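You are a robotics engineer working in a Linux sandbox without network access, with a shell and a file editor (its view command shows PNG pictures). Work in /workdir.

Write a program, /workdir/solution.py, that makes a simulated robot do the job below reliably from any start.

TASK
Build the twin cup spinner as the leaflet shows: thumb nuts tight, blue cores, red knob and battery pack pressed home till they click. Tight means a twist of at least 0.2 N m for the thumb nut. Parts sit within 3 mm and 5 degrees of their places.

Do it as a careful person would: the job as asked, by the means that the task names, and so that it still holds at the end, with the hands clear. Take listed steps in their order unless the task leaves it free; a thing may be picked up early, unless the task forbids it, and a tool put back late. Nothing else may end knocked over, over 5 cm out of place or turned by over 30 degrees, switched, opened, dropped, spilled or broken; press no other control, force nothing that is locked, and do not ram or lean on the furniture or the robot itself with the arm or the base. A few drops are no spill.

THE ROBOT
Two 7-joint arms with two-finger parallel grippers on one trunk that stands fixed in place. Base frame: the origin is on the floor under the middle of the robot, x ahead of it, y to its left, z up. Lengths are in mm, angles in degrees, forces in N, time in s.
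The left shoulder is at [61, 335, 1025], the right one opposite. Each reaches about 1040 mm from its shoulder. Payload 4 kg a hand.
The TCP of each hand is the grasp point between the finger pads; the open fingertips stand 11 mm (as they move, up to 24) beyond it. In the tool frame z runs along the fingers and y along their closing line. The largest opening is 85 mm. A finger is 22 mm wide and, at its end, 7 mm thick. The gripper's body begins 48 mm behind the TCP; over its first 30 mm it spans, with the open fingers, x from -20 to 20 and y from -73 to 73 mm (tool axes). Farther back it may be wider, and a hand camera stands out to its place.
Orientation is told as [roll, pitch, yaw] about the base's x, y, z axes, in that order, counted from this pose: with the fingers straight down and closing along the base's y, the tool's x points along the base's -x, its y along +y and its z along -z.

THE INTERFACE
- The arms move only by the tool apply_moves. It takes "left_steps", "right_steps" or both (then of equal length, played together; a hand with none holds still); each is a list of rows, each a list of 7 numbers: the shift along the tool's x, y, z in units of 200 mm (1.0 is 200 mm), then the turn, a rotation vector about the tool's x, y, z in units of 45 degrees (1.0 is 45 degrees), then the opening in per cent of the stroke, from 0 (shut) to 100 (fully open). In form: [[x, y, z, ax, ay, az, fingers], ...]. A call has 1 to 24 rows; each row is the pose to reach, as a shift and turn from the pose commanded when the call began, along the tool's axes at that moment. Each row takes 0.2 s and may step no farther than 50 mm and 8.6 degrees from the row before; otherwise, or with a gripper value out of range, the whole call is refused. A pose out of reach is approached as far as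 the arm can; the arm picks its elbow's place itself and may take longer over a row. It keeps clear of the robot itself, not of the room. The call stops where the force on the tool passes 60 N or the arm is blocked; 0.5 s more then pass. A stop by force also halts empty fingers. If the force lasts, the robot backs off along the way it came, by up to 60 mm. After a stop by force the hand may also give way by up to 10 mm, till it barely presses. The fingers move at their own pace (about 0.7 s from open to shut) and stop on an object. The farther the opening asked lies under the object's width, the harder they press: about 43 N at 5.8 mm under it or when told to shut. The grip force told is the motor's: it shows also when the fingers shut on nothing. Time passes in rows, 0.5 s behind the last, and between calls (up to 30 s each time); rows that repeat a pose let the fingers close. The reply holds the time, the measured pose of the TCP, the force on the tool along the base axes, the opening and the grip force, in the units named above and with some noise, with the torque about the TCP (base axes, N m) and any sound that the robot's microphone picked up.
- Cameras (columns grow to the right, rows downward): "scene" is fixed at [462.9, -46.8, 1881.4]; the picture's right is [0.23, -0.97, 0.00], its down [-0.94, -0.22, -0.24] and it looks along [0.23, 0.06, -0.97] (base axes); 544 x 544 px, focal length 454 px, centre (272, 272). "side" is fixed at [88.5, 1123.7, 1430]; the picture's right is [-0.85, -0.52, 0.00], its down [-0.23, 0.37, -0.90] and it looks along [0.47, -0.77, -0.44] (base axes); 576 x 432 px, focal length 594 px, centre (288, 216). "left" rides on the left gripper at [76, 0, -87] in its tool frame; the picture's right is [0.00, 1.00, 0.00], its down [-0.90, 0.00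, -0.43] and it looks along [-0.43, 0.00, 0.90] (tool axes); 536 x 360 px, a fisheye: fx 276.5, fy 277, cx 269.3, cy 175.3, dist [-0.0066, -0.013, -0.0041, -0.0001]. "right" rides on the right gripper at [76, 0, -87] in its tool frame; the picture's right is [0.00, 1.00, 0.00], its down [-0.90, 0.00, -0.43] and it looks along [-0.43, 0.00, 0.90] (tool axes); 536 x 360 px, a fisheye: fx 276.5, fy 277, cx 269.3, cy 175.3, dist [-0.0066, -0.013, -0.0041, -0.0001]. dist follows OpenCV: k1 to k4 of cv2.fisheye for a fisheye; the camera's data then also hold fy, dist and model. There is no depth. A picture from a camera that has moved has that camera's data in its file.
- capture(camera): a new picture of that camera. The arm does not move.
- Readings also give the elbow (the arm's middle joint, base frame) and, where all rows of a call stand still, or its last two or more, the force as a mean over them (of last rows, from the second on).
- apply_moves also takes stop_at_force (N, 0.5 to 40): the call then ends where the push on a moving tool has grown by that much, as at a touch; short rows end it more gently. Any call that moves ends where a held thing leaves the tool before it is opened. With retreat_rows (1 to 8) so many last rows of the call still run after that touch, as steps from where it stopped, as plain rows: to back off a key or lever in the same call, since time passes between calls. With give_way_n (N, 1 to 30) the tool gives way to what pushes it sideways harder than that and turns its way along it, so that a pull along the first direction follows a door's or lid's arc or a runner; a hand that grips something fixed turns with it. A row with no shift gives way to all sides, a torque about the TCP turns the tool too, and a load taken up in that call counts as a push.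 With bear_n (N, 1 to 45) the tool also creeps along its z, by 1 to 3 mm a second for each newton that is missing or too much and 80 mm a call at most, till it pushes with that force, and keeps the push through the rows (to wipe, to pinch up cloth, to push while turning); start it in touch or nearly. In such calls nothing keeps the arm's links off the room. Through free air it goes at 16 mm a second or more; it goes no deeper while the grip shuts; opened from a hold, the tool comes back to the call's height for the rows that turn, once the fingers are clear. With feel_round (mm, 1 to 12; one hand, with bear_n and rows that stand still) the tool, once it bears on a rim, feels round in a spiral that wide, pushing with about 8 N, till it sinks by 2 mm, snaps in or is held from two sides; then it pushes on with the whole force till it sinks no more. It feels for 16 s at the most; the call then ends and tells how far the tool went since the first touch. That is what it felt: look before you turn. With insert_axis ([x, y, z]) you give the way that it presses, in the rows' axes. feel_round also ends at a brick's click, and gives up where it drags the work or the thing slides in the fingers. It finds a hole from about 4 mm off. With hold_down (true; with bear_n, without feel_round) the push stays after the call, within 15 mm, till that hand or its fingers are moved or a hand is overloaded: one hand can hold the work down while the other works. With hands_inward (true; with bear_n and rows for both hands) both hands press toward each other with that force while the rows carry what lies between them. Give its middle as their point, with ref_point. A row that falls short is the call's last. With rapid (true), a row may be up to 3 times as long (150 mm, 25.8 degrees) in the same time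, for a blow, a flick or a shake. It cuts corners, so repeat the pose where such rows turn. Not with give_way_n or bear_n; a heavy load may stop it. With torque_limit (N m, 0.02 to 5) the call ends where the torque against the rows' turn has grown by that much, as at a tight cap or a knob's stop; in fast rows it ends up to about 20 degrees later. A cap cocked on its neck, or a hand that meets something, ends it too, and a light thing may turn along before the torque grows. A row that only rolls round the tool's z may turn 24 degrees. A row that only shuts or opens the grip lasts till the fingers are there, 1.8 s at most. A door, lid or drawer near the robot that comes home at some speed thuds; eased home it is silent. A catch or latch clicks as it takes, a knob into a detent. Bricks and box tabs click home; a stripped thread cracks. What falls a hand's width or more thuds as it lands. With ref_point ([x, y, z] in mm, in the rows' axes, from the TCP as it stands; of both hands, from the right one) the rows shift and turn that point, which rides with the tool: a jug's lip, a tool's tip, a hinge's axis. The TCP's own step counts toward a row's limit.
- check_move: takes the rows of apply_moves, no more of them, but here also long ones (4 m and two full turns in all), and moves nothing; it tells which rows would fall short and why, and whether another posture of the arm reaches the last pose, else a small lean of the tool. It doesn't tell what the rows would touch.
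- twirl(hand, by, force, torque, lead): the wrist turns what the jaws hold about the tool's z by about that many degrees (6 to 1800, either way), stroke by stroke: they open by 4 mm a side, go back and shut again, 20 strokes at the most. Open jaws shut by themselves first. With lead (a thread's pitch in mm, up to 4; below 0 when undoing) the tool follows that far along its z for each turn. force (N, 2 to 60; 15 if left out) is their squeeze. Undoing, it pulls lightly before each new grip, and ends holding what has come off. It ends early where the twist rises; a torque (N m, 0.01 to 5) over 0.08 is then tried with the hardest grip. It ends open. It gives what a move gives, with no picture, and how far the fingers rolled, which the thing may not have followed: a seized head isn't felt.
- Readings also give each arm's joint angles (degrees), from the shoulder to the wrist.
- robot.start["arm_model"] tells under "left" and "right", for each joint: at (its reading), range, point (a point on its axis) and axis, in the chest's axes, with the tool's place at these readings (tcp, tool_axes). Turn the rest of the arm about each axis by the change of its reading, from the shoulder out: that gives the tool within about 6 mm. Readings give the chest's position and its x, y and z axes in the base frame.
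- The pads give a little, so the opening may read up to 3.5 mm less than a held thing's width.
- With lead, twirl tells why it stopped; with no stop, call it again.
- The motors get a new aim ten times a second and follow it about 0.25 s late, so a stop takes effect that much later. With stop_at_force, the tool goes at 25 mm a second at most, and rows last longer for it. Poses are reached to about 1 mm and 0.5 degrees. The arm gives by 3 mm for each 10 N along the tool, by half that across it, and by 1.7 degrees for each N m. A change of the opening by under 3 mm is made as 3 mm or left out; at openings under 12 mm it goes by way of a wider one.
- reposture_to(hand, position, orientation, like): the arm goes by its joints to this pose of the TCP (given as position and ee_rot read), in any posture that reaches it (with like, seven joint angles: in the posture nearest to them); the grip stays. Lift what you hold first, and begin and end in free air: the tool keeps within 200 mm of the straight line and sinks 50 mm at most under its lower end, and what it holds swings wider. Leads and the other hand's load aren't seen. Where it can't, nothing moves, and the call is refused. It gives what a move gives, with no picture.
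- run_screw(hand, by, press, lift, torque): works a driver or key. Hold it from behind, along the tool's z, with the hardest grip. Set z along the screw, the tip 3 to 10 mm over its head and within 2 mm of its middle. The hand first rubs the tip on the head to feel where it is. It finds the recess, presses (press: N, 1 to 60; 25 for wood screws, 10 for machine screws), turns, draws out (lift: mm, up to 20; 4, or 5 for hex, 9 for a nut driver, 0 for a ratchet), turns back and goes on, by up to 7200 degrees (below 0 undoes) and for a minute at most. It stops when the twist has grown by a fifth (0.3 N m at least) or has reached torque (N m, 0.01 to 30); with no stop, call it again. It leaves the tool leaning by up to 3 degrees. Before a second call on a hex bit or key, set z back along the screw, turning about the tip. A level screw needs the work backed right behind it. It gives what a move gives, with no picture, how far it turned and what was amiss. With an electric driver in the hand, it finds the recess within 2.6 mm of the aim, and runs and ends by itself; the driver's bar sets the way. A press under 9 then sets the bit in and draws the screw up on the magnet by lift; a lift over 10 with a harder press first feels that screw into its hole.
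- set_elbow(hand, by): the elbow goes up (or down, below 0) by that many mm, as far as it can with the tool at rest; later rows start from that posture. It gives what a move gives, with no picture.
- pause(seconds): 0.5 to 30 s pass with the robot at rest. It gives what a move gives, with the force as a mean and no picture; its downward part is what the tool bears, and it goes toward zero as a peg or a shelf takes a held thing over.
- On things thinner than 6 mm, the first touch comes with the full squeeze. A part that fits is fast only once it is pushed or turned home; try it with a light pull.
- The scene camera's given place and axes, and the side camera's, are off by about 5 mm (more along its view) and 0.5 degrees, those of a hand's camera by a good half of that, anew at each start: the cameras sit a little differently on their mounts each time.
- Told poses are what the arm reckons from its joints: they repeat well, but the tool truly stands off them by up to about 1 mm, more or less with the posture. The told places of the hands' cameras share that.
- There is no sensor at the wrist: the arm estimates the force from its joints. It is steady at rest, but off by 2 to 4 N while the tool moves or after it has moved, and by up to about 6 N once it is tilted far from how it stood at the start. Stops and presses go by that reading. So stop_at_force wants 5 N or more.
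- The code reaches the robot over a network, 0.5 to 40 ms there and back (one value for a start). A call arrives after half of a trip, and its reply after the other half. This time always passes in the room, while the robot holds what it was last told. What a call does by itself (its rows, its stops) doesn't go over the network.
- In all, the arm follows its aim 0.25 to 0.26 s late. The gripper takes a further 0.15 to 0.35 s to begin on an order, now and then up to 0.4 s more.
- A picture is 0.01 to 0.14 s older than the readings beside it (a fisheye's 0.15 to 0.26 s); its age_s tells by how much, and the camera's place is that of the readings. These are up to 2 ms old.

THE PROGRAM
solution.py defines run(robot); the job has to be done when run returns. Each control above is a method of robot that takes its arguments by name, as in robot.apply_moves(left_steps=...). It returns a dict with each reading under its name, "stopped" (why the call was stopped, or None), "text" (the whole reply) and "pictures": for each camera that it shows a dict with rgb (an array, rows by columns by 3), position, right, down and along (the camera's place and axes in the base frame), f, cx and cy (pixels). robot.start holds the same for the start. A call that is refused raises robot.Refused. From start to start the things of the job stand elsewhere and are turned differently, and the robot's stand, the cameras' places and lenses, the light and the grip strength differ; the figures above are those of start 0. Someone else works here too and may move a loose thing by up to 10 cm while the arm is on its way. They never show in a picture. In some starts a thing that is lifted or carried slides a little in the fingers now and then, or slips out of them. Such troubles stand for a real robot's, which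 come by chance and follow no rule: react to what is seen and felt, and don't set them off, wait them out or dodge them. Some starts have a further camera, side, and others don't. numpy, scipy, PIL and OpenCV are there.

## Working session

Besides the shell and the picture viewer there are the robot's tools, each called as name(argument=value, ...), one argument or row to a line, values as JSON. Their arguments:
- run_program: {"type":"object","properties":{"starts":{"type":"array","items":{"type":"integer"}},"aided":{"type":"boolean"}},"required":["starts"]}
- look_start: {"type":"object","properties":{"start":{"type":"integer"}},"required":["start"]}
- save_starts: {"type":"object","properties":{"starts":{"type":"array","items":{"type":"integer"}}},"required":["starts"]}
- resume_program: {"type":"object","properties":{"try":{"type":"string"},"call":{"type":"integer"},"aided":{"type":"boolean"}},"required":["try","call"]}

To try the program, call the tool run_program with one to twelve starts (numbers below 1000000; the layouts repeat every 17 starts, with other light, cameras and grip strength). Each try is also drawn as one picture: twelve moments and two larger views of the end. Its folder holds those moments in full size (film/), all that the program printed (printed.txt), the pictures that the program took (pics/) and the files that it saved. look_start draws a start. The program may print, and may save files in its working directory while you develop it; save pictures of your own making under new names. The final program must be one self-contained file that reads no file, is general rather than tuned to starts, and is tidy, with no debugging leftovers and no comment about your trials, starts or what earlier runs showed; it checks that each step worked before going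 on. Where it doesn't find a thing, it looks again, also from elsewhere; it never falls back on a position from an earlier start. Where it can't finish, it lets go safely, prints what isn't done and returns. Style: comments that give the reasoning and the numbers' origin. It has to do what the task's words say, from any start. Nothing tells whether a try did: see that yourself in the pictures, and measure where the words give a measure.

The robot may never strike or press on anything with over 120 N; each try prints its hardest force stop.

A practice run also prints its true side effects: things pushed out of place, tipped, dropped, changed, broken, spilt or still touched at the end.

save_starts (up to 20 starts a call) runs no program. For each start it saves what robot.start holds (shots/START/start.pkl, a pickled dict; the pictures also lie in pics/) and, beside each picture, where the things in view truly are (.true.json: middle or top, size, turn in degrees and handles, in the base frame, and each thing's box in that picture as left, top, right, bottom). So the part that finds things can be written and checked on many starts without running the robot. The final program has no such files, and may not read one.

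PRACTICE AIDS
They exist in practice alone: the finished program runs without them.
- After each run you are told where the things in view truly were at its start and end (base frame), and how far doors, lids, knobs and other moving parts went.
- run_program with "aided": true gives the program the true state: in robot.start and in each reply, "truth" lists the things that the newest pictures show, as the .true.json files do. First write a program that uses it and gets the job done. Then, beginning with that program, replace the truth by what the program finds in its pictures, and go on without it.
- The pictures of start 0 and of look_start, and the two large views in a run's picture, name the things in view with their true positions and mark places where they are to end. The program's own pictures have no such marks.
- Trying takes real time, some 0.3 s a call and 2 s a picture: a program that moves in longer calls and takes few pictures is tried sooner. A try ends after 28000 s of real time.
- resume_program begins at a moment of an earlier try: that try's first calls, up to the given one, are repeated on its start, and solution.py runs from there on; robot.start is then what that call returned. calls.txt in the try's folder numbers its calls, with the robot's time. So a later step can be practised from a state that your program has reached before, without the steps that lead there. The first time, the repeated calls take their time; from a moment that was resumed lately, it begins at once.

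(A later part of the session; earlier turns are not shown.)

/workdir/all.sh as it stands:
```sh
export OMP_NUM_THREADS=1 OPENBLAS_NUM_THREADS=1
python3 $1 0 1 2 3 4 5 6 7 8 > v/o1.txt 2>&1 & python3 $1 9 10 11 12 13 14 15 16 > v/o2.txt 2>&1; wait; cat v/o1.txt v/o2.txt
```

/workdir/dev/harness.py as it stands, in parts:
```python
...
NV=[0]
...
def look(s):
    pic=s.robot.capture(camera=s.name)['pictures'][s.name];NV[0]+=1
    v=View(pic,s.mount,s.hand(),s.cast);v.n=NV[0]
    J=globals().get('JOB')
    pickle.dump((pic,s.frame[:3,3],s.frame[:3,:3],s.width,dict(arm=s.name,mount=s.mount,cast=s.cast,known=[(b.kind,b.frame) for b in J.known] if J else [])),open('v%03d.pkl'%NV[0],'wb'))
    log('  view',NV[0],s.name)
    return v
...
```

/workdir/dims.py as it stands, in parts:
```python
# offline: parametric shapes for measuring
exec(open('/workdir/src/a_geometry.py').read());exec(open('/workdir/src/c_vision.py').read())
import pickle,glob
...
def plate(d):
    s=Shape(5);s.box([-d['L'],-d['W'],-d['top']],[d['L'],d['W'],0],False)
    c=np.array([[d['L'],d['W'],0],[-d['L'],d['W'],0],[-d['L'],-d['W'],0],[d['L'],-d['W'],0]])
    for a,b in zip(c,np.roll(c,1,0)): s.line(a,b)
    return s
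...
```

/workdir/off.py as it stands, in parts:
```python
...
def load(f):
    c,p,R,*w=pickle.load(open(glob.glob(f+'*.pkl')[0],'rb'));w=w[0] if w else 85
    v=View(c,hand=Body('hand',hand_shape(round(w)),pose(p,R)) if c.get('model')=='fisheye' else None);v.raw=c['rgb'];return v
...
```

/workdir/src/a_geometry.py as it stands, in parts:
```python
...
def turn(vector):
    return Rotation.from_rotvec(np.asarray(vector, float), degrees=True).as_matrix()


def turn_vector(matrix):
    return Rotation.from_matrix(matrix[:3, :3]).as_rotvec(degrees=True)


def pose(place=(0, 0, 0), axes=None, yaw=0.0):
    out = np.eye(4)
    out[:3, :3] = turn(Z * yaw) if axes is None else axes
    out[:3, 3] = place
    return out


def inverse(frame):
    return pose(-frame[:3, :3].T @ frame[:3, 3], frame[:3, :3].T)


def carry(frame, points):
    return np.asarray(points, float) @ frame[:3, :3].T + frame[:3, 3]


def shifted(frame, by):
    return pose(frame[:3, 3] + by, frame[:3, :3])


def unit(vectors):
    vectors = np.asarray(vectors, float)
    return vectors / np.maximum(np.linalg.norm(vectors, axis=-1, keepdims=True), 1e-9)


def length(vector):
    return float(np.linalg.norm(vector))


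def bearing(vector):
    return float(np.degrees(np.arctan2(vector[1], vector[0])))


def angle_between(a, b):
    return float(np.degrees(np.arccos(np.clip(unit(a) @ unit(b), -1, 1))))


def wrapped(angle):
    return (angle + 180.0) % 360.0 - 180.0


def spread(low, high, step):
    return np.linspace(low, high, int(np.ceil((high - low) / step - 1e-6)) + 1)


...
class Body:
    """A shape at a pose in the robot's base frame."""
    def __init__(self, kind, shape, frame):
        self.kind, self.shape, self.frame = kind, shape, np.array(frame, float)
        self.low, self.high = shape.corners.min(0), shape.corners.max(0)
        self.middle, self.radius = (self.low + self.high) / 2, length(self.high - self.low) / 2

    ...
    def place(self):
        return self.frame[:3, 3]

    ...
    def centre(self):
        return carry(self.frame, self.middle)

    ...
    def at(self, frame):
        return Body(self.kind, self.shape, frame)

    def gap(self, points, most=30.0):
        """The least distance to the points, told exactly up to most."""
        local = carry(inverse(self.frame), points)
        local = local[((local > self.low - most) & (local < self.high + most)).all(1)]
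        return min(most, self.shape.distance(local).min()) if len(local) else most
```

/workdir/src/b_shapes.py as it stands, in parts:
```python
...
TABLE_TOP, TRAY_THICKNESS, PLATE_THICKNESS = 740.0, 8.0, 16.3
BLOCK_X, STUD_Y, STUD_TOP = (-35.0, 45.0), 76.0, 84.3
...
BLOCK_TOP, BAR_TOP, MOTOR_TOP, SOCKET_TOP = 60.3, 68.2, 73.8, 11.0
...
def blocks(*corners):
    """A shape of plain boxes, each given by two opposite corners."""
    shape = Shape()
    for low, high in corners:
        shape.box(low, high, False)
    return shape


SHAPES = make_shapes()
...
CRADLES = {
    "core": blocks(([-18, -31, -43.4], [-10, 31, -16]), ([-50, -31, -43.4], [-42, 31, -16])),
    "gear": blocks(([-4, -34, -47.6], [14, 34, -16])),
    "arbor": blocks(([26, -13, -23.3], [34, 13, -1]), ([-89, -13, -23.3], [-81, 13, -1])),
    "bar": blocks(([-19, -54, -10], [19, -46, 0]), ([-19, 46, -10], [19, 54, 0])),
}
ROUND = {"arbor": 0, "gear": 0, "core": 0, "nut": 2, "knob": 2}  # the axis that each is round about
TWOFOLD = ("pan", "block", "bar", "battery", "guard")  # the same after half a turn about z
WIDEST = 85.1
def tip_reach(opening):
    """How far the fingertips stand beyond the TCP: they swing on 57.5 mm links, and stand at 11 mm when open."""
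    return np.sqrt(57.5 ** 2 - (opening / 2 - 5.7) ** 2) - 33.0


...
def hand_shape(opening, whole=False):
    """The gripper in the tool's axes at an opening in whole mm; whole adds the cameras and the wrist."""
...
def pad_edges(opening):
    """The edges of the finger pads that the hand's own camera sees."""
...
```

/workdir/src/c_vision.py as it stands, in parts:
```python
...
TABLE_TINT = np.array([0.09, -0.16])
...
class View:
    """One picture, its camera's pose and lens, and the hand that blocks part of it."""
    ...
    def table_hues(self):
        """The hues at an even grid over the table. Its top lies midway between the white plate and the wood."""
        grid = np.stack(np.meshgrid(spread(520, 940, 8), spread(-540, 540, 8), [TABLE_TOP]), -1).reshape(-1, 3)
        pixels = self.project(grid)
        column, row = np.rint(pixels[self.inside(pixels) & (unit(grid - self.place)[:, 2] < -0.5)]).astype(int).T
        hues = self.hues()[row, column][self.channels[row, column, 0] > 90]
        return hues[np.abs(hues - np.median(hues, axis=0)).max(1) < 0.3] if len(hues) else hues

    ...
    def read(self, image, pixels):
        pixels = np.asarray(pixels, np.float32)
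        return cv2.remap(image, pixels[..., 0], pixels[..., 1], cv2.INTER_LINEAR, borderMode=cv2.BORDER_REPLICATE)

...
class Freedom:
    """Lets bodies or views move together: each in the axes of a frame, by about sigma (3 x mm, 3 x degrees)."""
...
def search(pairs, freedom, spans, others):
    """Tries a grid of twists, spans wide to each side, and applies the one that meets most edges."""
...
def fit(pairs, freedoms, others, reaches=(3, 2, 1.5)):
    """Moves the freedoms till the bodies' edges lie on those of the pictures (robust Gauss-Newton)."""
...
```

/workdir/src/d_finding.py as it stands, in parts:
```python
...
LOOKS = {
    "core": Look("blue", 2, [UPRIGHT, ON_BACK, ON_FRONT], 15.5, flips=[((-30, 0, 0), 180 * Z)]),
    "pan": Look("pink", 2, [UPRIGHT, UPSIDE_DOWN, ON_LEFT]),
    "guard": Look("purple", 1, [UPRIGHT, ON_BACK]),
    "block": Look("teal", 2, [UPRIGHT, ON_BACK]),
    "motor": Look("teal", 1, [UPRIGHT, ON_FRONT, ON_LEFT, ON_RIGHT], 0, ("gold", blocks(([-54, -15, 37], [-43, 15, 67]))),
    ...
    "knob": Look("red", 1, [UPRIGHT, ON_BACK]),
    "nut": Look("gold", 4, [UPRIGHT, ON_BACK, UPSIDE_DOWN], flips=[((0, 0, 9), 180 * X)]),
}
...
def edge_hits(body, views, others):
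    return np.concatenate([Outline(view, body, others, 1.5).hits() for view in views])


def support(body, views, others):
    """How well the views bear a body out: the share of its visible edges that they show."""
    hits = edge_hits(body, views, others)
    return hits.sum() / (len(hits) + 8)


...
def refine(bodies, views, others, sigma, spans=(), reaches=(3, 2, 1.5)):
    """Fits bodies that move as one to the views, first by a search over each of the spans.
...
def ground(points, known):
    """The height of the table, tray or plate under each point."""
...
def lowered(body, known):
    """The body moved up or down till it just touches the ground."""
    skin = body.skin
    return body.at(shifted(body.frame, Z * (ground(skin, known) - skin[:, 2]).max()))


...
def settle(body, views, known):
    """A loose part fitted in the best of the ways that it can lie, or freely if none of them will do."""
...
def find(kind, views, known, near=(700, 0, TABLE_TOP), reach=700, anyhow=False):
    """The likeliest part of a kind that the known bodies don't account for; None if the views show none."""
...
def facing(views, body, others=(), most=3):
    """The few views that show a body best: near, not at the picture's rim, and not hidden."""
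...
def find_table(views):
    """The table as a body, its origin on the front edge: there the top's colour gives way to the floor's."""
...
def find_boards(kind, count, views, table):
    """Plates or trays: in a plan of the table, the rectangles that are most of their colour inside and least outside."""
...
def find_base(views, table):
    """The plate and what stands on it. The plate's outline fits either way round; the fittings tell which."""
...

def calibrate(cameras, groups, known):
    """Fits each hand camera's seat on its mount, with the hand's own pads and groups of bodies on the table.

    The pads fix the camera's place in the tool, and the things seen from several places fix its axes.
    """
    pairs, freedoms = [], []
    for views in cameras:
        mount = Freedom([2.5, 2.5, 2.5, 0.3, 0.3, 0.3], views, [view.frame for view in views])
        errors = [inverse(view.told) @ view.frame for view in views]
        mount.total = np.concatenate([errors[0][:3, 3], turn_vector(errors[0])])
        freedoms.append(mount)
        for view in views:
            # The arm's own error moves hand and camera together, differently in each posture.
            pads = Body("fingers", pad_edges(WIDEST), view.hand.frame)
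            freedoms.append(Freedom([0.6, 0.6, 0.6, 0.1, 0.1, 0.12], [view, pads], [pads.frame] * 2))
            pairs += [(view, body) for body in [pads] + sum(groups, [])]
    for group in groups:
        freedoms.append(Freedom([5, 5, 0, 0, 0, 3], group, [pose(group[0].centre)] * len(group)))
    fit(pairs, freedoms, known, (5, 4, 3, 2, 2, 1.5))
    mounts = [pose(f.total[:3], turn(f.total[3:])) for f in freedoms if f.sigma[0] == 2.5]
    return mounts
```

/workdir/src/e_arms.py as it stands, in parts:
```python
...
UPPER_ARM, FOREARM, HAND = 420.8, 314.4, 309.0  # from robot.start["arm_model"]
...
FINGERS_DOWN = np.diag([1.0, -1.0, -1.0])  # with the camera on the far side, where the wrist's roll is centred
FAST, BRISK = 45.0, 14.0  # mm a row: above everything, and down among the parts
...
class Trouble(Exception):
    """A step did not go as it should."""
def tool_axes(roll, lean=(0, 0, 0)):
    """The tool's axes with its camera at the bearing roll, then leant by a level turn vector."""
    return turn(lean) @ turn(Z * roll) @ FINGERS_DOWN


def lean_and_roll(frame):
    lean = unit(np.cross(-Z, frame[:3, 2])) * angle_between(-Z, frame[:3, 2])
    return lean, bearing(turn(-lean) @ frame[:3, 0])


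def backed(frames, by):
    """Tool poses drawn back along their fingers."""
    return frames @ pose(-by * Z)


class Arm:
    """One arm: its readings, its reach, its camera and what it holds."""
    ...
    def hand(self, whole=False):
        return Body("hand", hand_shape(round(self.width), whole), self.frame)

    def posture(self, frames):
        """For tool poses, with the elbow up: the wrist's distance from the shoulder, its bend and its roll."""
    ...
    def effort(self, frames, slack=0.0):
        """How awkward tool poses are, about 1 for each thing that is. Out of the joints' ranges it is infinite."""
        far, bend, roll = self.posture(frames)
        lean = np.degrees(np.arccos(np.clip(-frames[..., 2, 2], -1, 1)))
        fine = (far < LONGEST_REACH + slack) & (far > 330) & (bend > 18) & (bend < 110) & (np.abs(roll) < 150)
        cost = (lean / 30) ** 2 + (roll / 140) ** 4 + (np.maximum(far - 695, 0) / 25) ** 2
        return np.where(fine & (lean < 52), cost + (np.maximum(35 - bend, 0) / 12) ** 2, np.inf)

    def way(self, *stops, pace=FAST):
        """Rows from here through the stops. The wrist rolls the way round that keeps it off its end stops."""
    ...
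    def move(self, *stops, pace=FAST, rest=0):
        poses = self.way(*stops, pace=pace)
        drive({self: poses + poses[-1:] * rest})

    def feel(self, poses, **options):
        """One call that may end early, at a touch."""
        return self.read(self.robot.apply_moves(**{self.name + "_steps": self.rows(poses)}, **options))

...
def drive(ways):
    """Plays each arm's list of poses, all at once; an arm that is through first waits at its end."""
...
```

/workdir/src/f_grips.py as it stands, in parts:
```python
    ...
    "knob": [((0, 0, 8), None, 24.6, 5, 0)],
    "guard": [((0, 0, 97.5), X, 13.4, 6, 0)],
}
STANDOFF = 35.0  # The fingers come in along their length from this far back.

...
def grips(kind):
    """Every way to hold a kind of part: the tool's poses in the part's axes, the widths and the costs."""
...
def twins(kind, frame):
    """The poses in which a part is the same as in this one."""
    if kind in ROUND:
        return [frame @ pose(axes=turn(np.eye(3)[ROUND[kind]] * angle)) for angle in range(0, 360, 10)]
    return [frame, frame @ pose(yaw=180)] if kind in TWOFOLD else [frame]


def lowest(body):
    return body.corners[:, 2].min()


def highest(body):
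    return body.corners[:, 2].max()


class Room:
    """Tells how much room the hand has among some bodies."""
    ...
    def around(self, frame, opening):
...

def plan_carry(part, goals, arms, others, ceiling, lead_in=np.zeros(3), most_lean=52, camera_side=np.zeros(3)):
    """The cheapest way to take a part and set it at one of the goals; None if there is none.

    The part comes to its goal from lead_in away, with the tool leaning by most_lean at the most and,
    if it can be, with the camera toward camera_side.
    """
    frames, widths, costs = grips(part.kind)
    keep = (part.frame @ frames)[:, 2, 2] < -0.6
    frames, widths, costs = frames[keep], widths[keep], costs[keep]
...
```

```bash
cd /workdir; python3 - <<'E'
p='/workdir/src/d_finding.py';s=open(p).read()
s=s.replace(''', flips=[((0, 0, 9), 180 * X)]),''','),')
open(p,'w').write(s)
p='/workdir/src/b_shapes.py';s=open(p).read()
s=s.replace('"nut": 2, "knob": 2}','"nut": 2, "knob": 2, "stud": 2}')
open(p,'w').write(s)
p='/workdir/src/f_grips.py';s=open(p).read()
s=s.replace('''    "guard": [((0, 0, 97.5), X, 13.4, 6, 0)],
''','''    "guard": [((0, 0, 97.5), X, 13.4, 6, 0)],
    "stud": [((0, 0, STUD_TOP - 14), None, 5.8, 9, 0), ((0, 0, STUD_TOP - 6), None, 5.8, 5, 2)],
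''')
open(p,'w').write(s)
p='/workdir/src/a_geometry.py';s=open(p).read()
s=s.replace('''        self.low, self.high = shape.corners''','''        self.views = []  # the pictures in which it was found
        self.low, self.high = shape.corners''')
open(p,'w').write(s)
E
cat > src/g_bench.py <<'E'


# ---------------------------------------------------------------- the bench: what lies where, and getting about

# The hand camera is set at 25 degrees to the fingers, so with this lean it looks straight down.
LOOKING_DOWN = tool_axes(0, -25 * Y)
SURVEY = {"left": (450, 270, 90), "right": (-400, -225, -50)}


class Bench:
    """The arms and all that is known to lie on the table."""

    def __init__(self, robot):
        self.robot = robot
        self.arms = self.left, self.right = Arm(robot, "left"), Arm(robot, "right")
        self.scenery, self.loose = [], []
        self.work = []  # the plate, its fittings and the parts fitted so far
        self.calibrated = False

    @property
    def known(self):
        return self.scenery + self.work + self.loose

    def others(self, *parts):
        return [body for body in self.known if body not in parts]

    @property
    def base(self):
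        return self.work[0].frame

    def set_base(self, frame):
        """Sets the work flat on the table at the frame's place and bearing."""
        change = pose([*frame[:2, 3], TABLE_TOP + PLATE_THICKNESS], yaw=bearing(frame[:3, 0])) @ inverse(self.base)
        for body in self.work:
            body.frame = change @ body.frame

    def ceiling(self):
        """The height above which the way is free: 14 mm over the guard, the tallest part, or whatever is taller."""
        held = [arm.load for arm in self.arms]
        return 14 + max([TABLE_TOP + 113] + [highest(body) for body in self.work + self.loose if body not in held])

    def raised(self, arm, frame):
        """The tool pose, lifted as far as it takes to bring the hand and its load above the ceiling."""
        low = lowest(Body("hand", hand_shape(round(min(arm.width, arm.opening)), True), frame))
        if arm.load:
            low = min(low, lowest(arm.load.at(frame @ arm.load_pose)))
        return shifted(frame, Z * max(self.ceiling() - low, 0))

    def rise(self, arm):
        if self.raised(arm, arm.frame)[2, 3] > arm.place[2] + 2:
            arm.move(self.raised(arm, arm.frame), pace=25)

    def travel(self, arm, goal, beside=False):
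        """Goes to the ceiling over the goal. The other arm makes way first, unless this one is to work beside it."""
        if not beside:
            self.park(self.left if arm is self.right else self.right)
        self.rise(arm)
        poses = [self.raised(arm, frame) for frame in arm.way(self.raised(arm, goal))]
        drive({arm: poses + poses[-1:]})

    def park(self, arm):
        spot = pose([470, 370 * arm.side, 960], FINGERS_DOWN)
        if length(arm.place - spot[:3, 3]) > 30:
            self.travel(arm, spot, beside=True)

    def take_posture(self):
        """Elbows up, which keeps them off the walls, and wrists in the middle of their roll."""
        for arm in self.arms:
            arm.read(self.robot.reposture_to(hand=arm.name, position=[470, 370 * arm.side, 960],
                                             orientation=[0, 0, 179.9], like=[0, 20, 0, 90, 0, 70, 0]))

    def survey(self, wanted, offset=(0, 0, 0), anyhow=False):
        """Pictures the whole table with both hands and finds the base, the trays and the wanted kinds of part."""
        cameras = []
        for arm in self.arms:
            arm.opening, sideways = WIDEST, SURVEY[arm.name]
            cameras.append([])
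            for x, y in [(710, y) for y in sideways] + [(560, y) for y in sideways[::-1]]:
                self.travel(arm, pose(np.add([x, y, 920], offset), LOOKING_DOWN))
                cameras[-1].append(arm.look())
            arm.cast = np.median(np.vstack([view.table_hues() for view in cameras[-1]]), axis=0) - TABLE_TINT
            for view in cameras[-1]:
                view.cast = arm.cast
            if not self.calibrated:
                seat_on_pads(cameras[-1])
        views = sum(cameras, [])
        table = find_table(views)
        trays = find_boards("tray", 2, views, table)
        (plate, fittings), proof = find_base(views, table)
        if proof < 0.4:
            raise Trouble("the base is not to be seen")
        self.work = self.work or [plate, fittings]
        self.set_base(plate.frame)
        mounts = calibrate(cameras, [self.work] + [[tray] for tray in trays], [table] + trays + self.work)
        if not self.calibrated:
            self.left.mount, self.right.mount = mounts
            self.calibrated = True
        # A wall may stand at the table's end, which is some 345 mm from a tray's middle.
        walls = [Body("wall", blocks(([0, 0, 0], [1200, 500 * side, 2000])),
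                      pose([0, side * (max(side * tray.place[1] for tray in trays) + 335), 0])) for side in (-1, 1)]
        self.scenery = [table] + trays + walls + [body for body in self.scenery if body.kind == "cradle"]
        self.loose = []
        for kind in LOOKS:
            for _ in range(wanted.count(kind)):
                part = find(kind, views, self.known)
                if anyhow and (part is None or support(part, facing(views, part, self.known), self.known) < 0.7):
                    part = find(kind, views, self.known, anyhow=True) or part
                if part:
                    part.views = facing(views, part, self.known)
                    self.loose.append(part)
                    self.note_cradle(part)

    def note_cradle(self, part):
        above = lowest(part) - ground(part.centre[None], self.known)[0]
        if part.kind in CRADLES and abs(above - LOOKS[part.kind].cradle) < 3:
            self.scenery = [body for body in self.scenery if body.kind != "cradle" or body.gap(part.skin) > 1]
            self.scenery.append(Body("cradle", CRADLES[part.kind], part.frame))

    def review(self, part, views):
        """Fits a loose part to fresh close views. Older ones help to tell how it lies."""
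        others = self.others(part)
        seen = settle(part, views + part.views[:2], others) if len(views) == 1 else part.at(part.frame)
        lean = 0 if is_level(seen) else 2
        refine([seen], views, others, [4, 4, 0.3, lean, lean, 3], [[4, 4, 0, 0, 0, 1]])
        if support(seen, views[-1:], others) < 0.5:
            raise Trouble(f"the {part.kind} is not where it was seen")
        part.frame = seen.frame

    def sight_work(self, view, extras=()):
        """Fits the work to a view, and with it the bodies in extras, each by its own freedom.

        The work's height and tilt are left a little free to take up the arm's own error in this posture.
        """
        self.set_base(self.base)
        whole = Freedom([5, 5, 0.8, 0.12, 0.12, 2], self.work, [self.base] * len(self.work))
        pairs = [(view, body) for body in self.work]
        search(pairs, whole, [5, 5, 0, 0, 0, 1.5], self.known)
        fit(pairs, [whole], self.known, (3, 2))
        fit(pairs + [(view, thing) for extra in extras for thing, _ in extra.members if thing not in self.work],
            [whole, *extras], self.known, (2, 1.5))
        hits = np.concatenate([edge_hits(body, [view], self.known) for body in self.work])
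        if hits.sum() / (len(hits) + 8) < 0.42:
            raise Trouble("the base is not where it was seen")

    def sight_load(self, arm, view):
        """Fits the held part to a view. It can slide and swing between the pads, and hardly move across them."""
        part, pads = arm.load, arm.frame @ pose(Z * (tip_reach(arm.width) - 10))
        slip = Freedom([3, 0.3, 3, 0.5, 4, 0.7], [part], [pads])
        search([(view, part)], slip, [4, 0, 4, 0, 5, 0], self.known)
        fit([(view, part)], [slip], self.known)
        if support(part, [view], self.known) < 0.45:
            part.frame = arm.frame @ arm.load_pose
            raise Trouble(f"the {part.kind} is not seen in the hand")
        arm.load_pose = inverse(arm.frame) @ part.frame

    def close_in(self, arm, goal):
        """The last stretch to a grip, slowly and ready to stop."""
        arm.feel(arm.way(goal, pace=6), stop_at_force=10)
        if length(arm.place - goal[:3, 3]) > 3.5:
            raise Trouble("the fingers met something on their way in")
        if arm.reply["stopped"]:
            arm.move(backed(arm.frame, 1.5))

    def take(self, part, plan):
        """Picks the part up. Returns False if it lies so much otherwise than thought that it needs a new plan."""
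        arm, thought = plan.arm, part.at(part.frame)
        arm.opening = WIDEST
        self.travel(arm, backed(part.frame @ plan.grip, STANDOFF))
        views = [arm.look()]
        self.review(part, views)
        part.frame = nearest_twin(part.kind, part.frame, thought.frame)
        if length(part.centre - thought.centre) > 5 or length(turn_vector(inverse(part.frame) @ thought.frame)) > 8:
            part.views = views + part.views[:1]
            return False
        arm.opening = plan.take_opening
        arm.move(backed(part.frame @ plan.grip, STANDOFF), pace=BRISK, rest=1)
        self.review(part, views + [arm.look()])
        self.close_in(arm, part.frame @ plan.grip)
        arm.grip(0)
        if not plan.width - 4 < arm.width < plan.width + 2:
            raise Trouble(f"the fingers closed on {arm.width:.0f} mm, which is not the {part.kind}")
        arm.load, arm.load_pose, arm.load_origin = part, inverse(plan.grip), part.frame
        arm.move(shifted(arm.frame, 15 * Z), pace=5)
        return True

    def let_go(self, arm, opening):
        """Opens the fingers a little and draws them out along their length."""
        arm.load = None
        arm.grip(opening)
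        arm.move(backed(arm.frame, STANDOFF), pace=10)

    def set_down(self, arm, goal, opening):
        """Stands the held part down at goal, by touch."""
        part = arm.load
        self.travel(arm, goal @ inverse(arm.load_pose))
        self.sight_load(arm, arm.look())
        tool = nearest_twin(part.kind, goal, part.frame) @ inverse(arm.load_pose)
        arm.move(shifted(tool, 25 * Z), pace=BRISK)
        arm.feel(arm.way(shifted(tool, 4 * Z), pace=6) + [shifted(tool, z * Z) for z in spread(-3, 3, 1)[::-1]],
                 stop_at_force=6)
        self.let_go(arm, opening)
        part.frame, part.views = lowered(part, self.known).frame if LOOKS[part.kind].cradle == 0 else part.frame, []


def is_level(body):
    return np.abs(body.frame[2, :3]).max() > 0.9999


def nearest_twin(kind, frame, like):
    """Among the poses that a part can't tell from frame, the one turned least from like."""
    if kind in ROUND:
        old, new = like[:3, ROUND[kind]], frame[:3, ROUND[kind]]
        return pose(frame[:3, 3], turn(unit(np.cross(old, new)) * angle_between(old, new)) @ like[:3, :3])
    return min(twins(kind, frame), key=lambda twin: length(turn_vector(inverse(twin) @ like)))
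E
python3 - <<'E'
p='/workdir/src/d_finding.py';s=open(p).read()
s=s.replace('''def calibrate(''','''def seat_on_pads(views):
    """A first fit of a hand camera's place on its mount, by where the open pads show."""
    mount = Freedom([2.5, 2.5, 2.5, 0.3, 0.3, 0.3], views, [view.frame for view in views])
    pairs = [(view, Body("fingers", pad_edges(WIDEST), view.hand.frame)) for view in views]
    search(pairs, mount, [7, 7, 6, 0, 0, 0], [])
    fit(pairs, [mount], [])


def calibrate(''')
open(p,'w').write(s)
E
cat > src/h_base.py <<'E'


# ---------------------------------------------------------------- drawing the base within reach

def surroundings(bench):
    return np.vstack([body.skin for body in bench.scenery + bench.loose if body.kind not in ("table", "wall")])


def home_of_base(bench):
    """Where both arms can stand upright over the work: at the table's edge, its motor end toward the right tray."""
    x, points = bench.scenery[0].place[0] + 102, surroundings(bench)
    spots = [pose([x, y, TABLE_TOP + PLATE_THICKNESS], yaw=-90) for y in spread(-160, 200, 3)]
    return max(spots, key=lambda spot: bench.work[0].at(spot).gap(points, 20) - 0.05 * abs(spot[1, 3] - 15))


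def base_path(bench, goal):
    """Poses from the base's place to goal. It slides, on a curve if need be, and is lifted only over what is in the way."""
    start, points = bench.base, surroundings(bench)
    shift, yaw = goal[:3, 3] - start[:3, 3], wrapped(bearing(goal[:3, 0]) - bearing(start[:3, 0]))
    shares = spread(0, 1, 1 / (3 + max(length(shift) / 8, abs(yaw) / 3)))
    shares = (shares + (1 - np.cos(np.pi * shares)) / 2) / 2
    least, options = min(3, *(bench.work[0].at(end).gap(points) - 0.5 for end in (start, goal))), []
    for lift, bow in itertools.product((0, 13, 28, 45), (0, 15, -15, 30, -30, 50, -50)):
        path = [pose(start[:3, 3] + shift * t + Y * bow * np.sin(np.pi * t) + Z * lift,
                     yaw=bearing(start[:3, 0]) + yaw * t) for t in shares]
        heights = spread(-lift, 0, 3)[:-1]
        path = [shifted(path[0], z * Z) for z in heights] + path + [shifted(path[-1], z * Z) for z in heights[::-1]]
        options.append((min(bench.work[0].at(frame).gap(points, 4) for frame in path), path))
        if options[-1][0] >= least:
            break
    return max(options, key=lambda option: option[0])[1]


def plan_base_grips(bench, path):
    """A grip for each hand, on two studs across the base or on their nuts, that lasts along the path."""
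    samples = np.array(path[::4] + path[-1:])
    room, options = Room(bench.known), {}
    for arm, x, y in itertools.product(bench.arms, BLOCK_X, (-STUD_Y, STUD_Y)):
        nuts = [body for body in bench.work if body.kind == "nut" and length(carry(bench.base, [x, y, BAR_TOP]) - body.place) < 9]
        frames, widths, costs = grips("nut" if nuts else "stud")
        frames = pose([x, y, BAR_TOP if nuts else 0]) @ frames
        keep = frames[:, 2, 2] < -0.7
        frames, costs = frames[keep], costs[keep] + arm.effort(samples[:, None] @ frames[keep]).max(0)
        for end in (path[0], path[-1]):
            costs += 0.2 * arm.effort(pose(70 * Z) @ end @ frames, 7)
        clear = Room([body for body in room.bodies if body not in nuts and body.kind != "base"])
        options[arm, x, y] = list(itertools.islice(
            ((costs[n], frames[n], widths[0]) for n in np.argsort(costs)[:150:3]
             if np.isfinite(costs[n]) and clear.around(bench.base @ frames[n], widths[0] + 20) > 1.5), 14))
    pairs = [(left[0] + right[0], left, right)
             for x, y in itertools.product(BLOCK_X, (-STUD_Y, STUD_Y))
             for left in options[bench.left, x, y] for right in options[bench.right, sum(BLOCK_X) - x, -y]]
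    for _, (_, left, left_width), (_, right, right_width) in sorted(pairs, key=lambda pair: pair[0]):
        apart = backed(samples @ left, HAND)[:, 1, 3] - backed(samples @ right, HAND)[:, 1, 3]
        hands = [Body("hand", hand_shape(45, True), frame) for frame in (left, right)]
        if apart.min() > 130 and hands[0].gap(hands[1].skin, 40) > 35:
            return {bench.left: (left, left_width), bench.right: (right, right_width)}
    return None


def bring_base(bench):
    """Slides the base to its home with both hands, in more than one go if the wrists can't follow all the way."""
    for _ in range(5):
        home = home_of_base(bench)
        off = inverse(home) @ bench.base
        if abs(off[0, 3]) < 12 and abs(off[1, 3]) < 7 and abs(bearing(off[:3, 0])) < 4:
            return
        whole = base_path(bench, home)
        for share in (1, 0.7, 0.45, 0.25):
            stop = whole[int(share * (len(whole) - 1))]
            path = whole if share == 1 else base_path(bench, shifted(stop, Z * (home[2, 3] - stop[2, 3])))
            holds = plan_base_grips(bench, path)
            if holds:
                break
        else:
            raise Trouble("the hands can't get hold of the base")
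        for arm, (grip, width) in holds.items():
            arm.opening = WIDEST
            bench.travel(arm, backed(bench.base @ grip, STANDOFF), beside=arm is bench.right)
            bench.sight_work(arm.look())
            arm.opening = width + 20
            arm.move(backed(bench.base @ grip, STANDOFF), pace=BRISK)
            bench.close_in(arm, bench.base @ grip)
        for arm in holds:
            arm.opening = 0
        drive({arm: [arm.frame] for arm in holds})
        if any(abs(arm.width + 1 - width) > 3.5 for arm, (_, width) in holds.items()):
            raise Trouble("a hand missed the base")
        drive({arm: [frame @ inverse(path[0]) @ arm.frame for frame in path] for arm in holds})
        bench.set_base(path[-1] @ inverse(path[0]) @ bench.base)
        for arm, (_, width) in holds.items():
            arm.opening = width + 20
        drive({arm: [arm.frame] for arm in holds})
        drive({arm: arm.way(backed(arm.frame, STANDOFF), pace=10) for arm in holds})
        for arm in holds:
            bench.rise(arm)
            arm.opening = WIDEST
        bench.travel(bench.left, pose(home[:3, 3] + [-30, 0, 165], LOOKING_DOWN))
        bench.sight_work(bench.left.look())
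    raise Trouble("the base won't come to its place")
E
cat >> dev/harness.py <<'E'
_look2=Arm.look
def look2(s):
    v=_look2(s);v.path=os.path.abspath('v%03d.pkl'%NV[0]);return v
Arm.look=look2
def pf(f): return '%s y%.1f t%.1f'%(f[:3,3],bearing(f[:3,0]),angle_between(f[:3,2],Z))
def save_state(b,tag):
    def body(x): return (x.kind,x.frame,[k for k,c in CRADLES.items() if c is x.shape] or (x.low,x.high),[(v.path,v.frame,v.cast) for v in x.views])
    st=dict(n=b.robot.n,scenery=[body(x) for x in b.scenery],work=[body(x) for x in b.work],loose=[body(x) for x in b.loose],arms=[(a.mount,a.cast,a.opening) for a in b.arms])
    pickle.dump(st,open(f'state_{tag}.pkl','wb'));log(f'=== STATE {tag} call {b.robot.n} t {b.robot.t:.0f} real {time.time()-b.robot.t0:.0f}')
def load_state(b,path):
    st=pickle.load(open(path,'rb'));cache={}
    def view(p,f,c):
        if p not in cache:
            pic,pp,R,w,_=pickle.load(open(p,'rb'));v=View(pic,hand=Body('hand',hand_shape(round(w)),pose(pp,R)),cast=c);v.frame=f;v.path=p;cache[p]=v
        return cache[p]
    def body(k,f,sh,vs):
        x=Body(k,SHAPES[k] if k in SHAPES else CRADLES[sh[0]] if k=='cradle' else blocks(sh),f);x.views=[view(*v) for v in vs];return x
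    b.scenery,b.work,b.loose=([body(*x) for x in st[k]] for k in ('scenery','work','loose'));b.calibrated=True
    for a,(m,c,o) in zip(b.arms,st['arms']): a.mount,a.cast,a.opening=m,c,o
    b.robot.n=st['n']
def wrap(cls,name,before=None,after=None):
    f=getattr(cls,name) if cls else globals()[name]
    def g(*a,**k):
        pre=before(*a,**k) if before else None;t=time.process_time()
        try: r=f(*a,**k)
        except Trouble as e: log('TROUBLE in',name,e);raise
        if after: after(pre,r,time.process_time()-t,*a,**k)
        return r
    if cls: setattr(cls,name,g)
    else: globals()[name]=g
def dif(a,b): d=inverse(a)@b;return '%s %s'%(d[:3,3],turn_vector(d))
def sup(bs,v,b):
    h=np.concatenate([edge_hits(x,[v],b.known) for x in bs]);return '%.2f/%d'%(h.sum()/(len(h)+8),len(h))
wrap(Bench,'review',lambda b,p,v:p.frame,lambda pre,r,t,b,p,v:log('review',p.kind,pf(p.frame),'moved',dif(pre,p.frame),sup([p],v[-1],b),'%.1fs'%t))
wrap(Bench,'sight_work',lambda b,v,*a:b.base,lambda pre,r,t,b,v,*a:log('work',pf(b.base),'moved',dif(pre,b.base),sup(b.work,v,b),'%.1fs'%t))
wrap(Bench,'sight_load',lambda b,a,v:a.load_pose,lambda pre,r,t,b,a,v:log('load',a.load.kind,'moved (tool axes)',a.load_pose[:3,3]-pre[:3,3],turn_vector(a.load_pose@inverse(pre)),sup([a.load],v,b),'%.1fs'%t))
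wrap(Bench,'survey',None,lambda pre,r,t,b,*a,**k:log('survey %.0fs base'%t,pf(b.base),*['\n   %s %s'%(p.kind,pf(p.frame)) for p in b.loose]))
def show_plan(pre,p,t,part,*a,**k):
    if p is None: log('plan',part.kind,'NONE %.1fs'%t);return
    f=lambda g:'lean %.0f roll %.0f far %.0f'%(length(lean_and_roll(g)[0]),lean_and_roll(g)[1],p.arm.posture(g)[0])
    log('plan',part.kind,p.arm.name,'cost %.1f w %.1f open %.0f/%.0f'%(p.cost,p.width,p.take_opening,p.release_opening),'at',carry(p.grip,Z*tip_reach(p.width)),'|',f(part.frame@p.grip),'|',f(p.goal@p.grip),'%.1fs'%t)
wrap(None,'plan_carry',None,show_plan)
wrap(None,'base_path',None,lambda pre,r,t,b,g:log('base path',len(r),'lift',max(f[2,3] for f in r)-756.3,'to',pf(r[-1]),'%.1fs'%t))
wrap(None,'plan_base_grips',None,lambda pre,r,t,b,path:log('base grips',r and [(a.name,g[:3,3],[(round(length(lean_and_roll(e@g)[0])),round(lean_and_roll(e@g)[1]),round(float(a.posture(e@g)[0]))) for e in (path[0],path[-1])]) for a,(g,w) in r.items()],'%.1fs'%t))
ALL=[k for k,l in LOOKS.items() for _ in range(l.count)]
E
cat > t5.py <<'E'
# offline planning on the surveyed layouts
from t3 import *
import types
exec(open('dev/harness.py').read())
def log(*a): print(*a,flush=True)
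def bench(k):
    r=types.SimpleNamespace(start=pickle.load(open(f'shots/{k}/start.pkl','rb')));b=Bench(r)
    B=[Body(a,SHAPES.get(a) or blocks(([0,-900,-40],[700,900,0])),f) for a,f in pickle.load(open(f'v/found{k}.pkl','rb'))]
    trays=B[3:5];b.work=B[1:3];b.loose=B[5:]
    b.scenery=B[:1]+trays+[Body("wall", blocks(([0, 0, 0], [1200, 500 * side, 2000])),pose([0, side * (max(side * tray.place[1] for tray in trays) + 335), 0])) for side in (-1, 1)]
    for p in b.loose: b.note_cradle(p)
    for a in b.arms: a.frame=pose([470,370*a.side,960],FINGERS_DOWN)
    return b
if __name__=='__main__':
  for k in map(int,sys.argv[1:]):
    b=bench(k);h=home_of_base(b);print(k,pf(b.base),'gap %.0f'%b.work[0].at(h).gap(surroundings(b)),end=' ');plan_base_grips(b,base_path(b,h))
E
sh all.sh t5.py
```

```text
0 [719.11  39.71 756.3 ] y-88.9 t0.0 gap 22 base path 19 lift 0.0 to [602.   29.  756.3] y-90.0 t0.0 0.0s
base grips [('left', array([-38.39,  71.96,  84.8 ]), [(20, -39, 682), (20, -40, 578)]), ('right', array([ 44.08, -78.52,  85.5 ]), [(10, -19, 644), (10, -20, 547)])] 0.4s
1 [721.8  -71.23 756.3 ] y4.5 t0.0 gap 22 base path 46 lift 13.0 to [598.  -28.  756.3] y-90.0 t0.0 0.2s
base grips [('left', array([-40.28,  76.  ,  84.8 ]), [(20, 5, 623), (20, -90, 659)]), ('right', array([ 42.95, -77.72,  85.5 ]), [(10, 45, 699), (10, -50, 537)])] 0.3s
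2 [702.94 -13.31 756.3 ] y-89.1 t0.0 gap 21 base path 17 lift 0.0 to [600.   -4.  756.3] y-90.0 t0.0 0.0s
base grips [('left', array([-37.52, -76.92,  85.5 ]), [(10, -69, 617), (10, -70, 524)]), ('right', array([48.39, 71.96, 84.8 ]), [(20, 41, 675), (20, 40, 582)])] 0.2s
3 [690.71  35.8  756.3 ] y6.9 t0.0 gap 20 base path 37 lift 0.0 to [598.   80.  756.3] y-90.0 t0.0 0.1s
base grips None 0.2s
4 [695.26 -19.75 756.3 ] y-94.6 t0.0 gap 20 base path 16 lift 3.1019362722872756e-07 to [600.  -10.  756.3] y-90.0 t0.0 0.0s
base grips [('left', array([-35.  , -76.  ,  85.73]), [(0, -95, 655), (0, -90, 571)]), ('right', array([49.96, 74.19, 84.8 ]), [(20, 65, 688), (20, 70, 612)])] 0.2s
5 [693.69 102.27 756.3 ] y-164.7 t0.0 gap 20 base path 39 lift 13.000000090222102 to [598.  125.  756.3] y-90.0 t0.0 0.1s
base grips [('left', array([-35.  , -76.  ,  85.73]), [(0, -55, 675), (0, 20, 509)]), ('right', array([50.28, 76.  , 84.8 ]), [(20, 15, 606), (20, 90, 692)])] 0.2s
6 [740.53  -9.08 756.3 ] y-94.3 t0.0 gap 21 base path 22 lift 0.0 to [600.  -13.  756.3] y-90.0 t0.0 0.0s
base grips [('left', array([-35.  , -76.  ,  85.73]), [(0, -14, 689), (0, -10, 573)]), ('right', array([51.68, 72.14, 83.66]), [(30, -124, 680), (30, -120, 557)])] 0.3s
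7 [707.11  85.16 756.3 ] y-153.6 t0.0 gap 21 base path 36 lift 13.0 to [600.   74.  756.3] y-90.0 t0.0 0.1s
base grips [('left', array([-35.  , -76.  ,  85.73]), [(0, -34, 676), (0, 30, 530)]), ('right', array([50.28, 76.  , 84.8 ]), [(20, 26, 619), (20, 90, 673)])] 0.3s
8 [711.78  35.62 756.3 ] y-94.4 t0.0 gap 17 base path 19 lift 0.0 to [598.   26.  756.3] y-90.0 t0.0 0.0s
base grips [('left', array([-35.  , -78.68,  85.5 ]), [(10, -4, 593), (10, 0, 503)]), ('right', array([49.57, 73.36, 84.8 ]), [(20, 56, 707), (20, 60, 609)])] 0.3s
9 [725.04 125.54 756.3 ] y-91.1 t0.0 gap 21 base path 20 lift 6.804918939451454e-08 to [598.  131.  756.3] y-90.0 t0.0 0.0s
base grips [('left', array([-38.39,  71.96,  84.8 ]), [(20, -41, 674), (20, -40, 548)]), ('right', array([ 47.52, -76.92,  85.5 ]), [(10, 69, 685), (10, 70, 588)])] 0.4s
10 [725.86 134.17 756.3 ] y-83.9 t0.0 gap 20 base path 20 lift 0.0 to [602.  125.  756.3] y-90.0 t0.0 0.0s
base grips [('left', array([-38.39,  71.96,  84.8 ]), [(20, -34, 661), (20, -40, 553)]), ('right', array([ 44.08, -78.52,  85.5 ]), [(10, -14, 700), (10, -20, 611)])] 0.2s
11 [700.68 -22.35 756.3 ] y-93.2 t0.0 gap 29 base path 18 lift 1.4481315702141728e-08 to [598.   14.  756.3] y-90.0 t0.0 0.0s
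base grips [('left', array([-35.  , -76.  ,  85.73]), [(0, -93, 661), (0, -90, 557)]), ('right', array([49.96, 74.19, 84.8 ]), [(20, 67, 697), (20, 70, 618)])] 0.3s
12 [724.7  -12.51 756.3 ] y-175.8 t0.0 gap 20 base path 43 lift 13.000000110332167 to [598.   -7.  756.3] y-90.0 t0.0 0.2s
base grips [('left', array([-33.66, -78.32,  85.5 ]), [(10, -56, 708), (10, 30, 545)]), ('right', array([50.2 , 75.08, 84.8 ]), [(20, -6, 583), (20, 80, 628)])] 0.3s
13 [700.25  34.26 756.3 ] y-12.2 t0.0 gap 8 base path 60 lift 45.0 to [600.   29.  756.3] y-90.0 t0.0 0.5s
base grips [('left', array([-39.04,  72.61,  84.8 ]), [(20, 28, 598), (20, -50, 584)]), ('right', array([ 44.53, -78.64,  85.5 ]), [(10, 68, 697), (10, -10, 537)])] 0.3s
14 [727.29  81.75 756.3 ] y-89.2 t0.0 gap 21 base path 20 lift 0.0 to [600.   83.  756.3] y-90.0 t0.0 0.0s
base grips [('left', array([-37.64,  71.43,  84.8 ]), [(20, -29, 674), (20, -30, 554)]), ('right', array([ 49.96, -77.81,  84.8 ]), [(20, 71, 624), (20, 70, 514)])] 0.2s
15 [735.34  85.39 756.3 ] y-94.5 t0.0 gap 23 base path 21 lift 0.0 to [602.   77.  756.3] y-90.0 t0.0 0.0s
base grips [('left', array([-35.47, -78.64,  85.5 ]), [(10, -14, 593), (10, -10, 477)]), ('right', array([51.68, 72.14, 83.66]), [(30, 56, 701), (30, 60, 588)])] 0.2s
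16 [745.73  83.76 756.3 ] y-90.5 t0.0 gap 21 base path 23 lift 2.9534010081988527e-07 to [600.   86.  756.3] y-90.0 t0.0 0.0s
base grips [('left', array([-39.04,  72.61,  84.8 ]), [(20, -50, 711), (20, -50, 569)]), ('right', array([ 47.64, -76.47,  85.5 ]), [(10, 80, 689), (10, 80, 568)])] 0.2s
```

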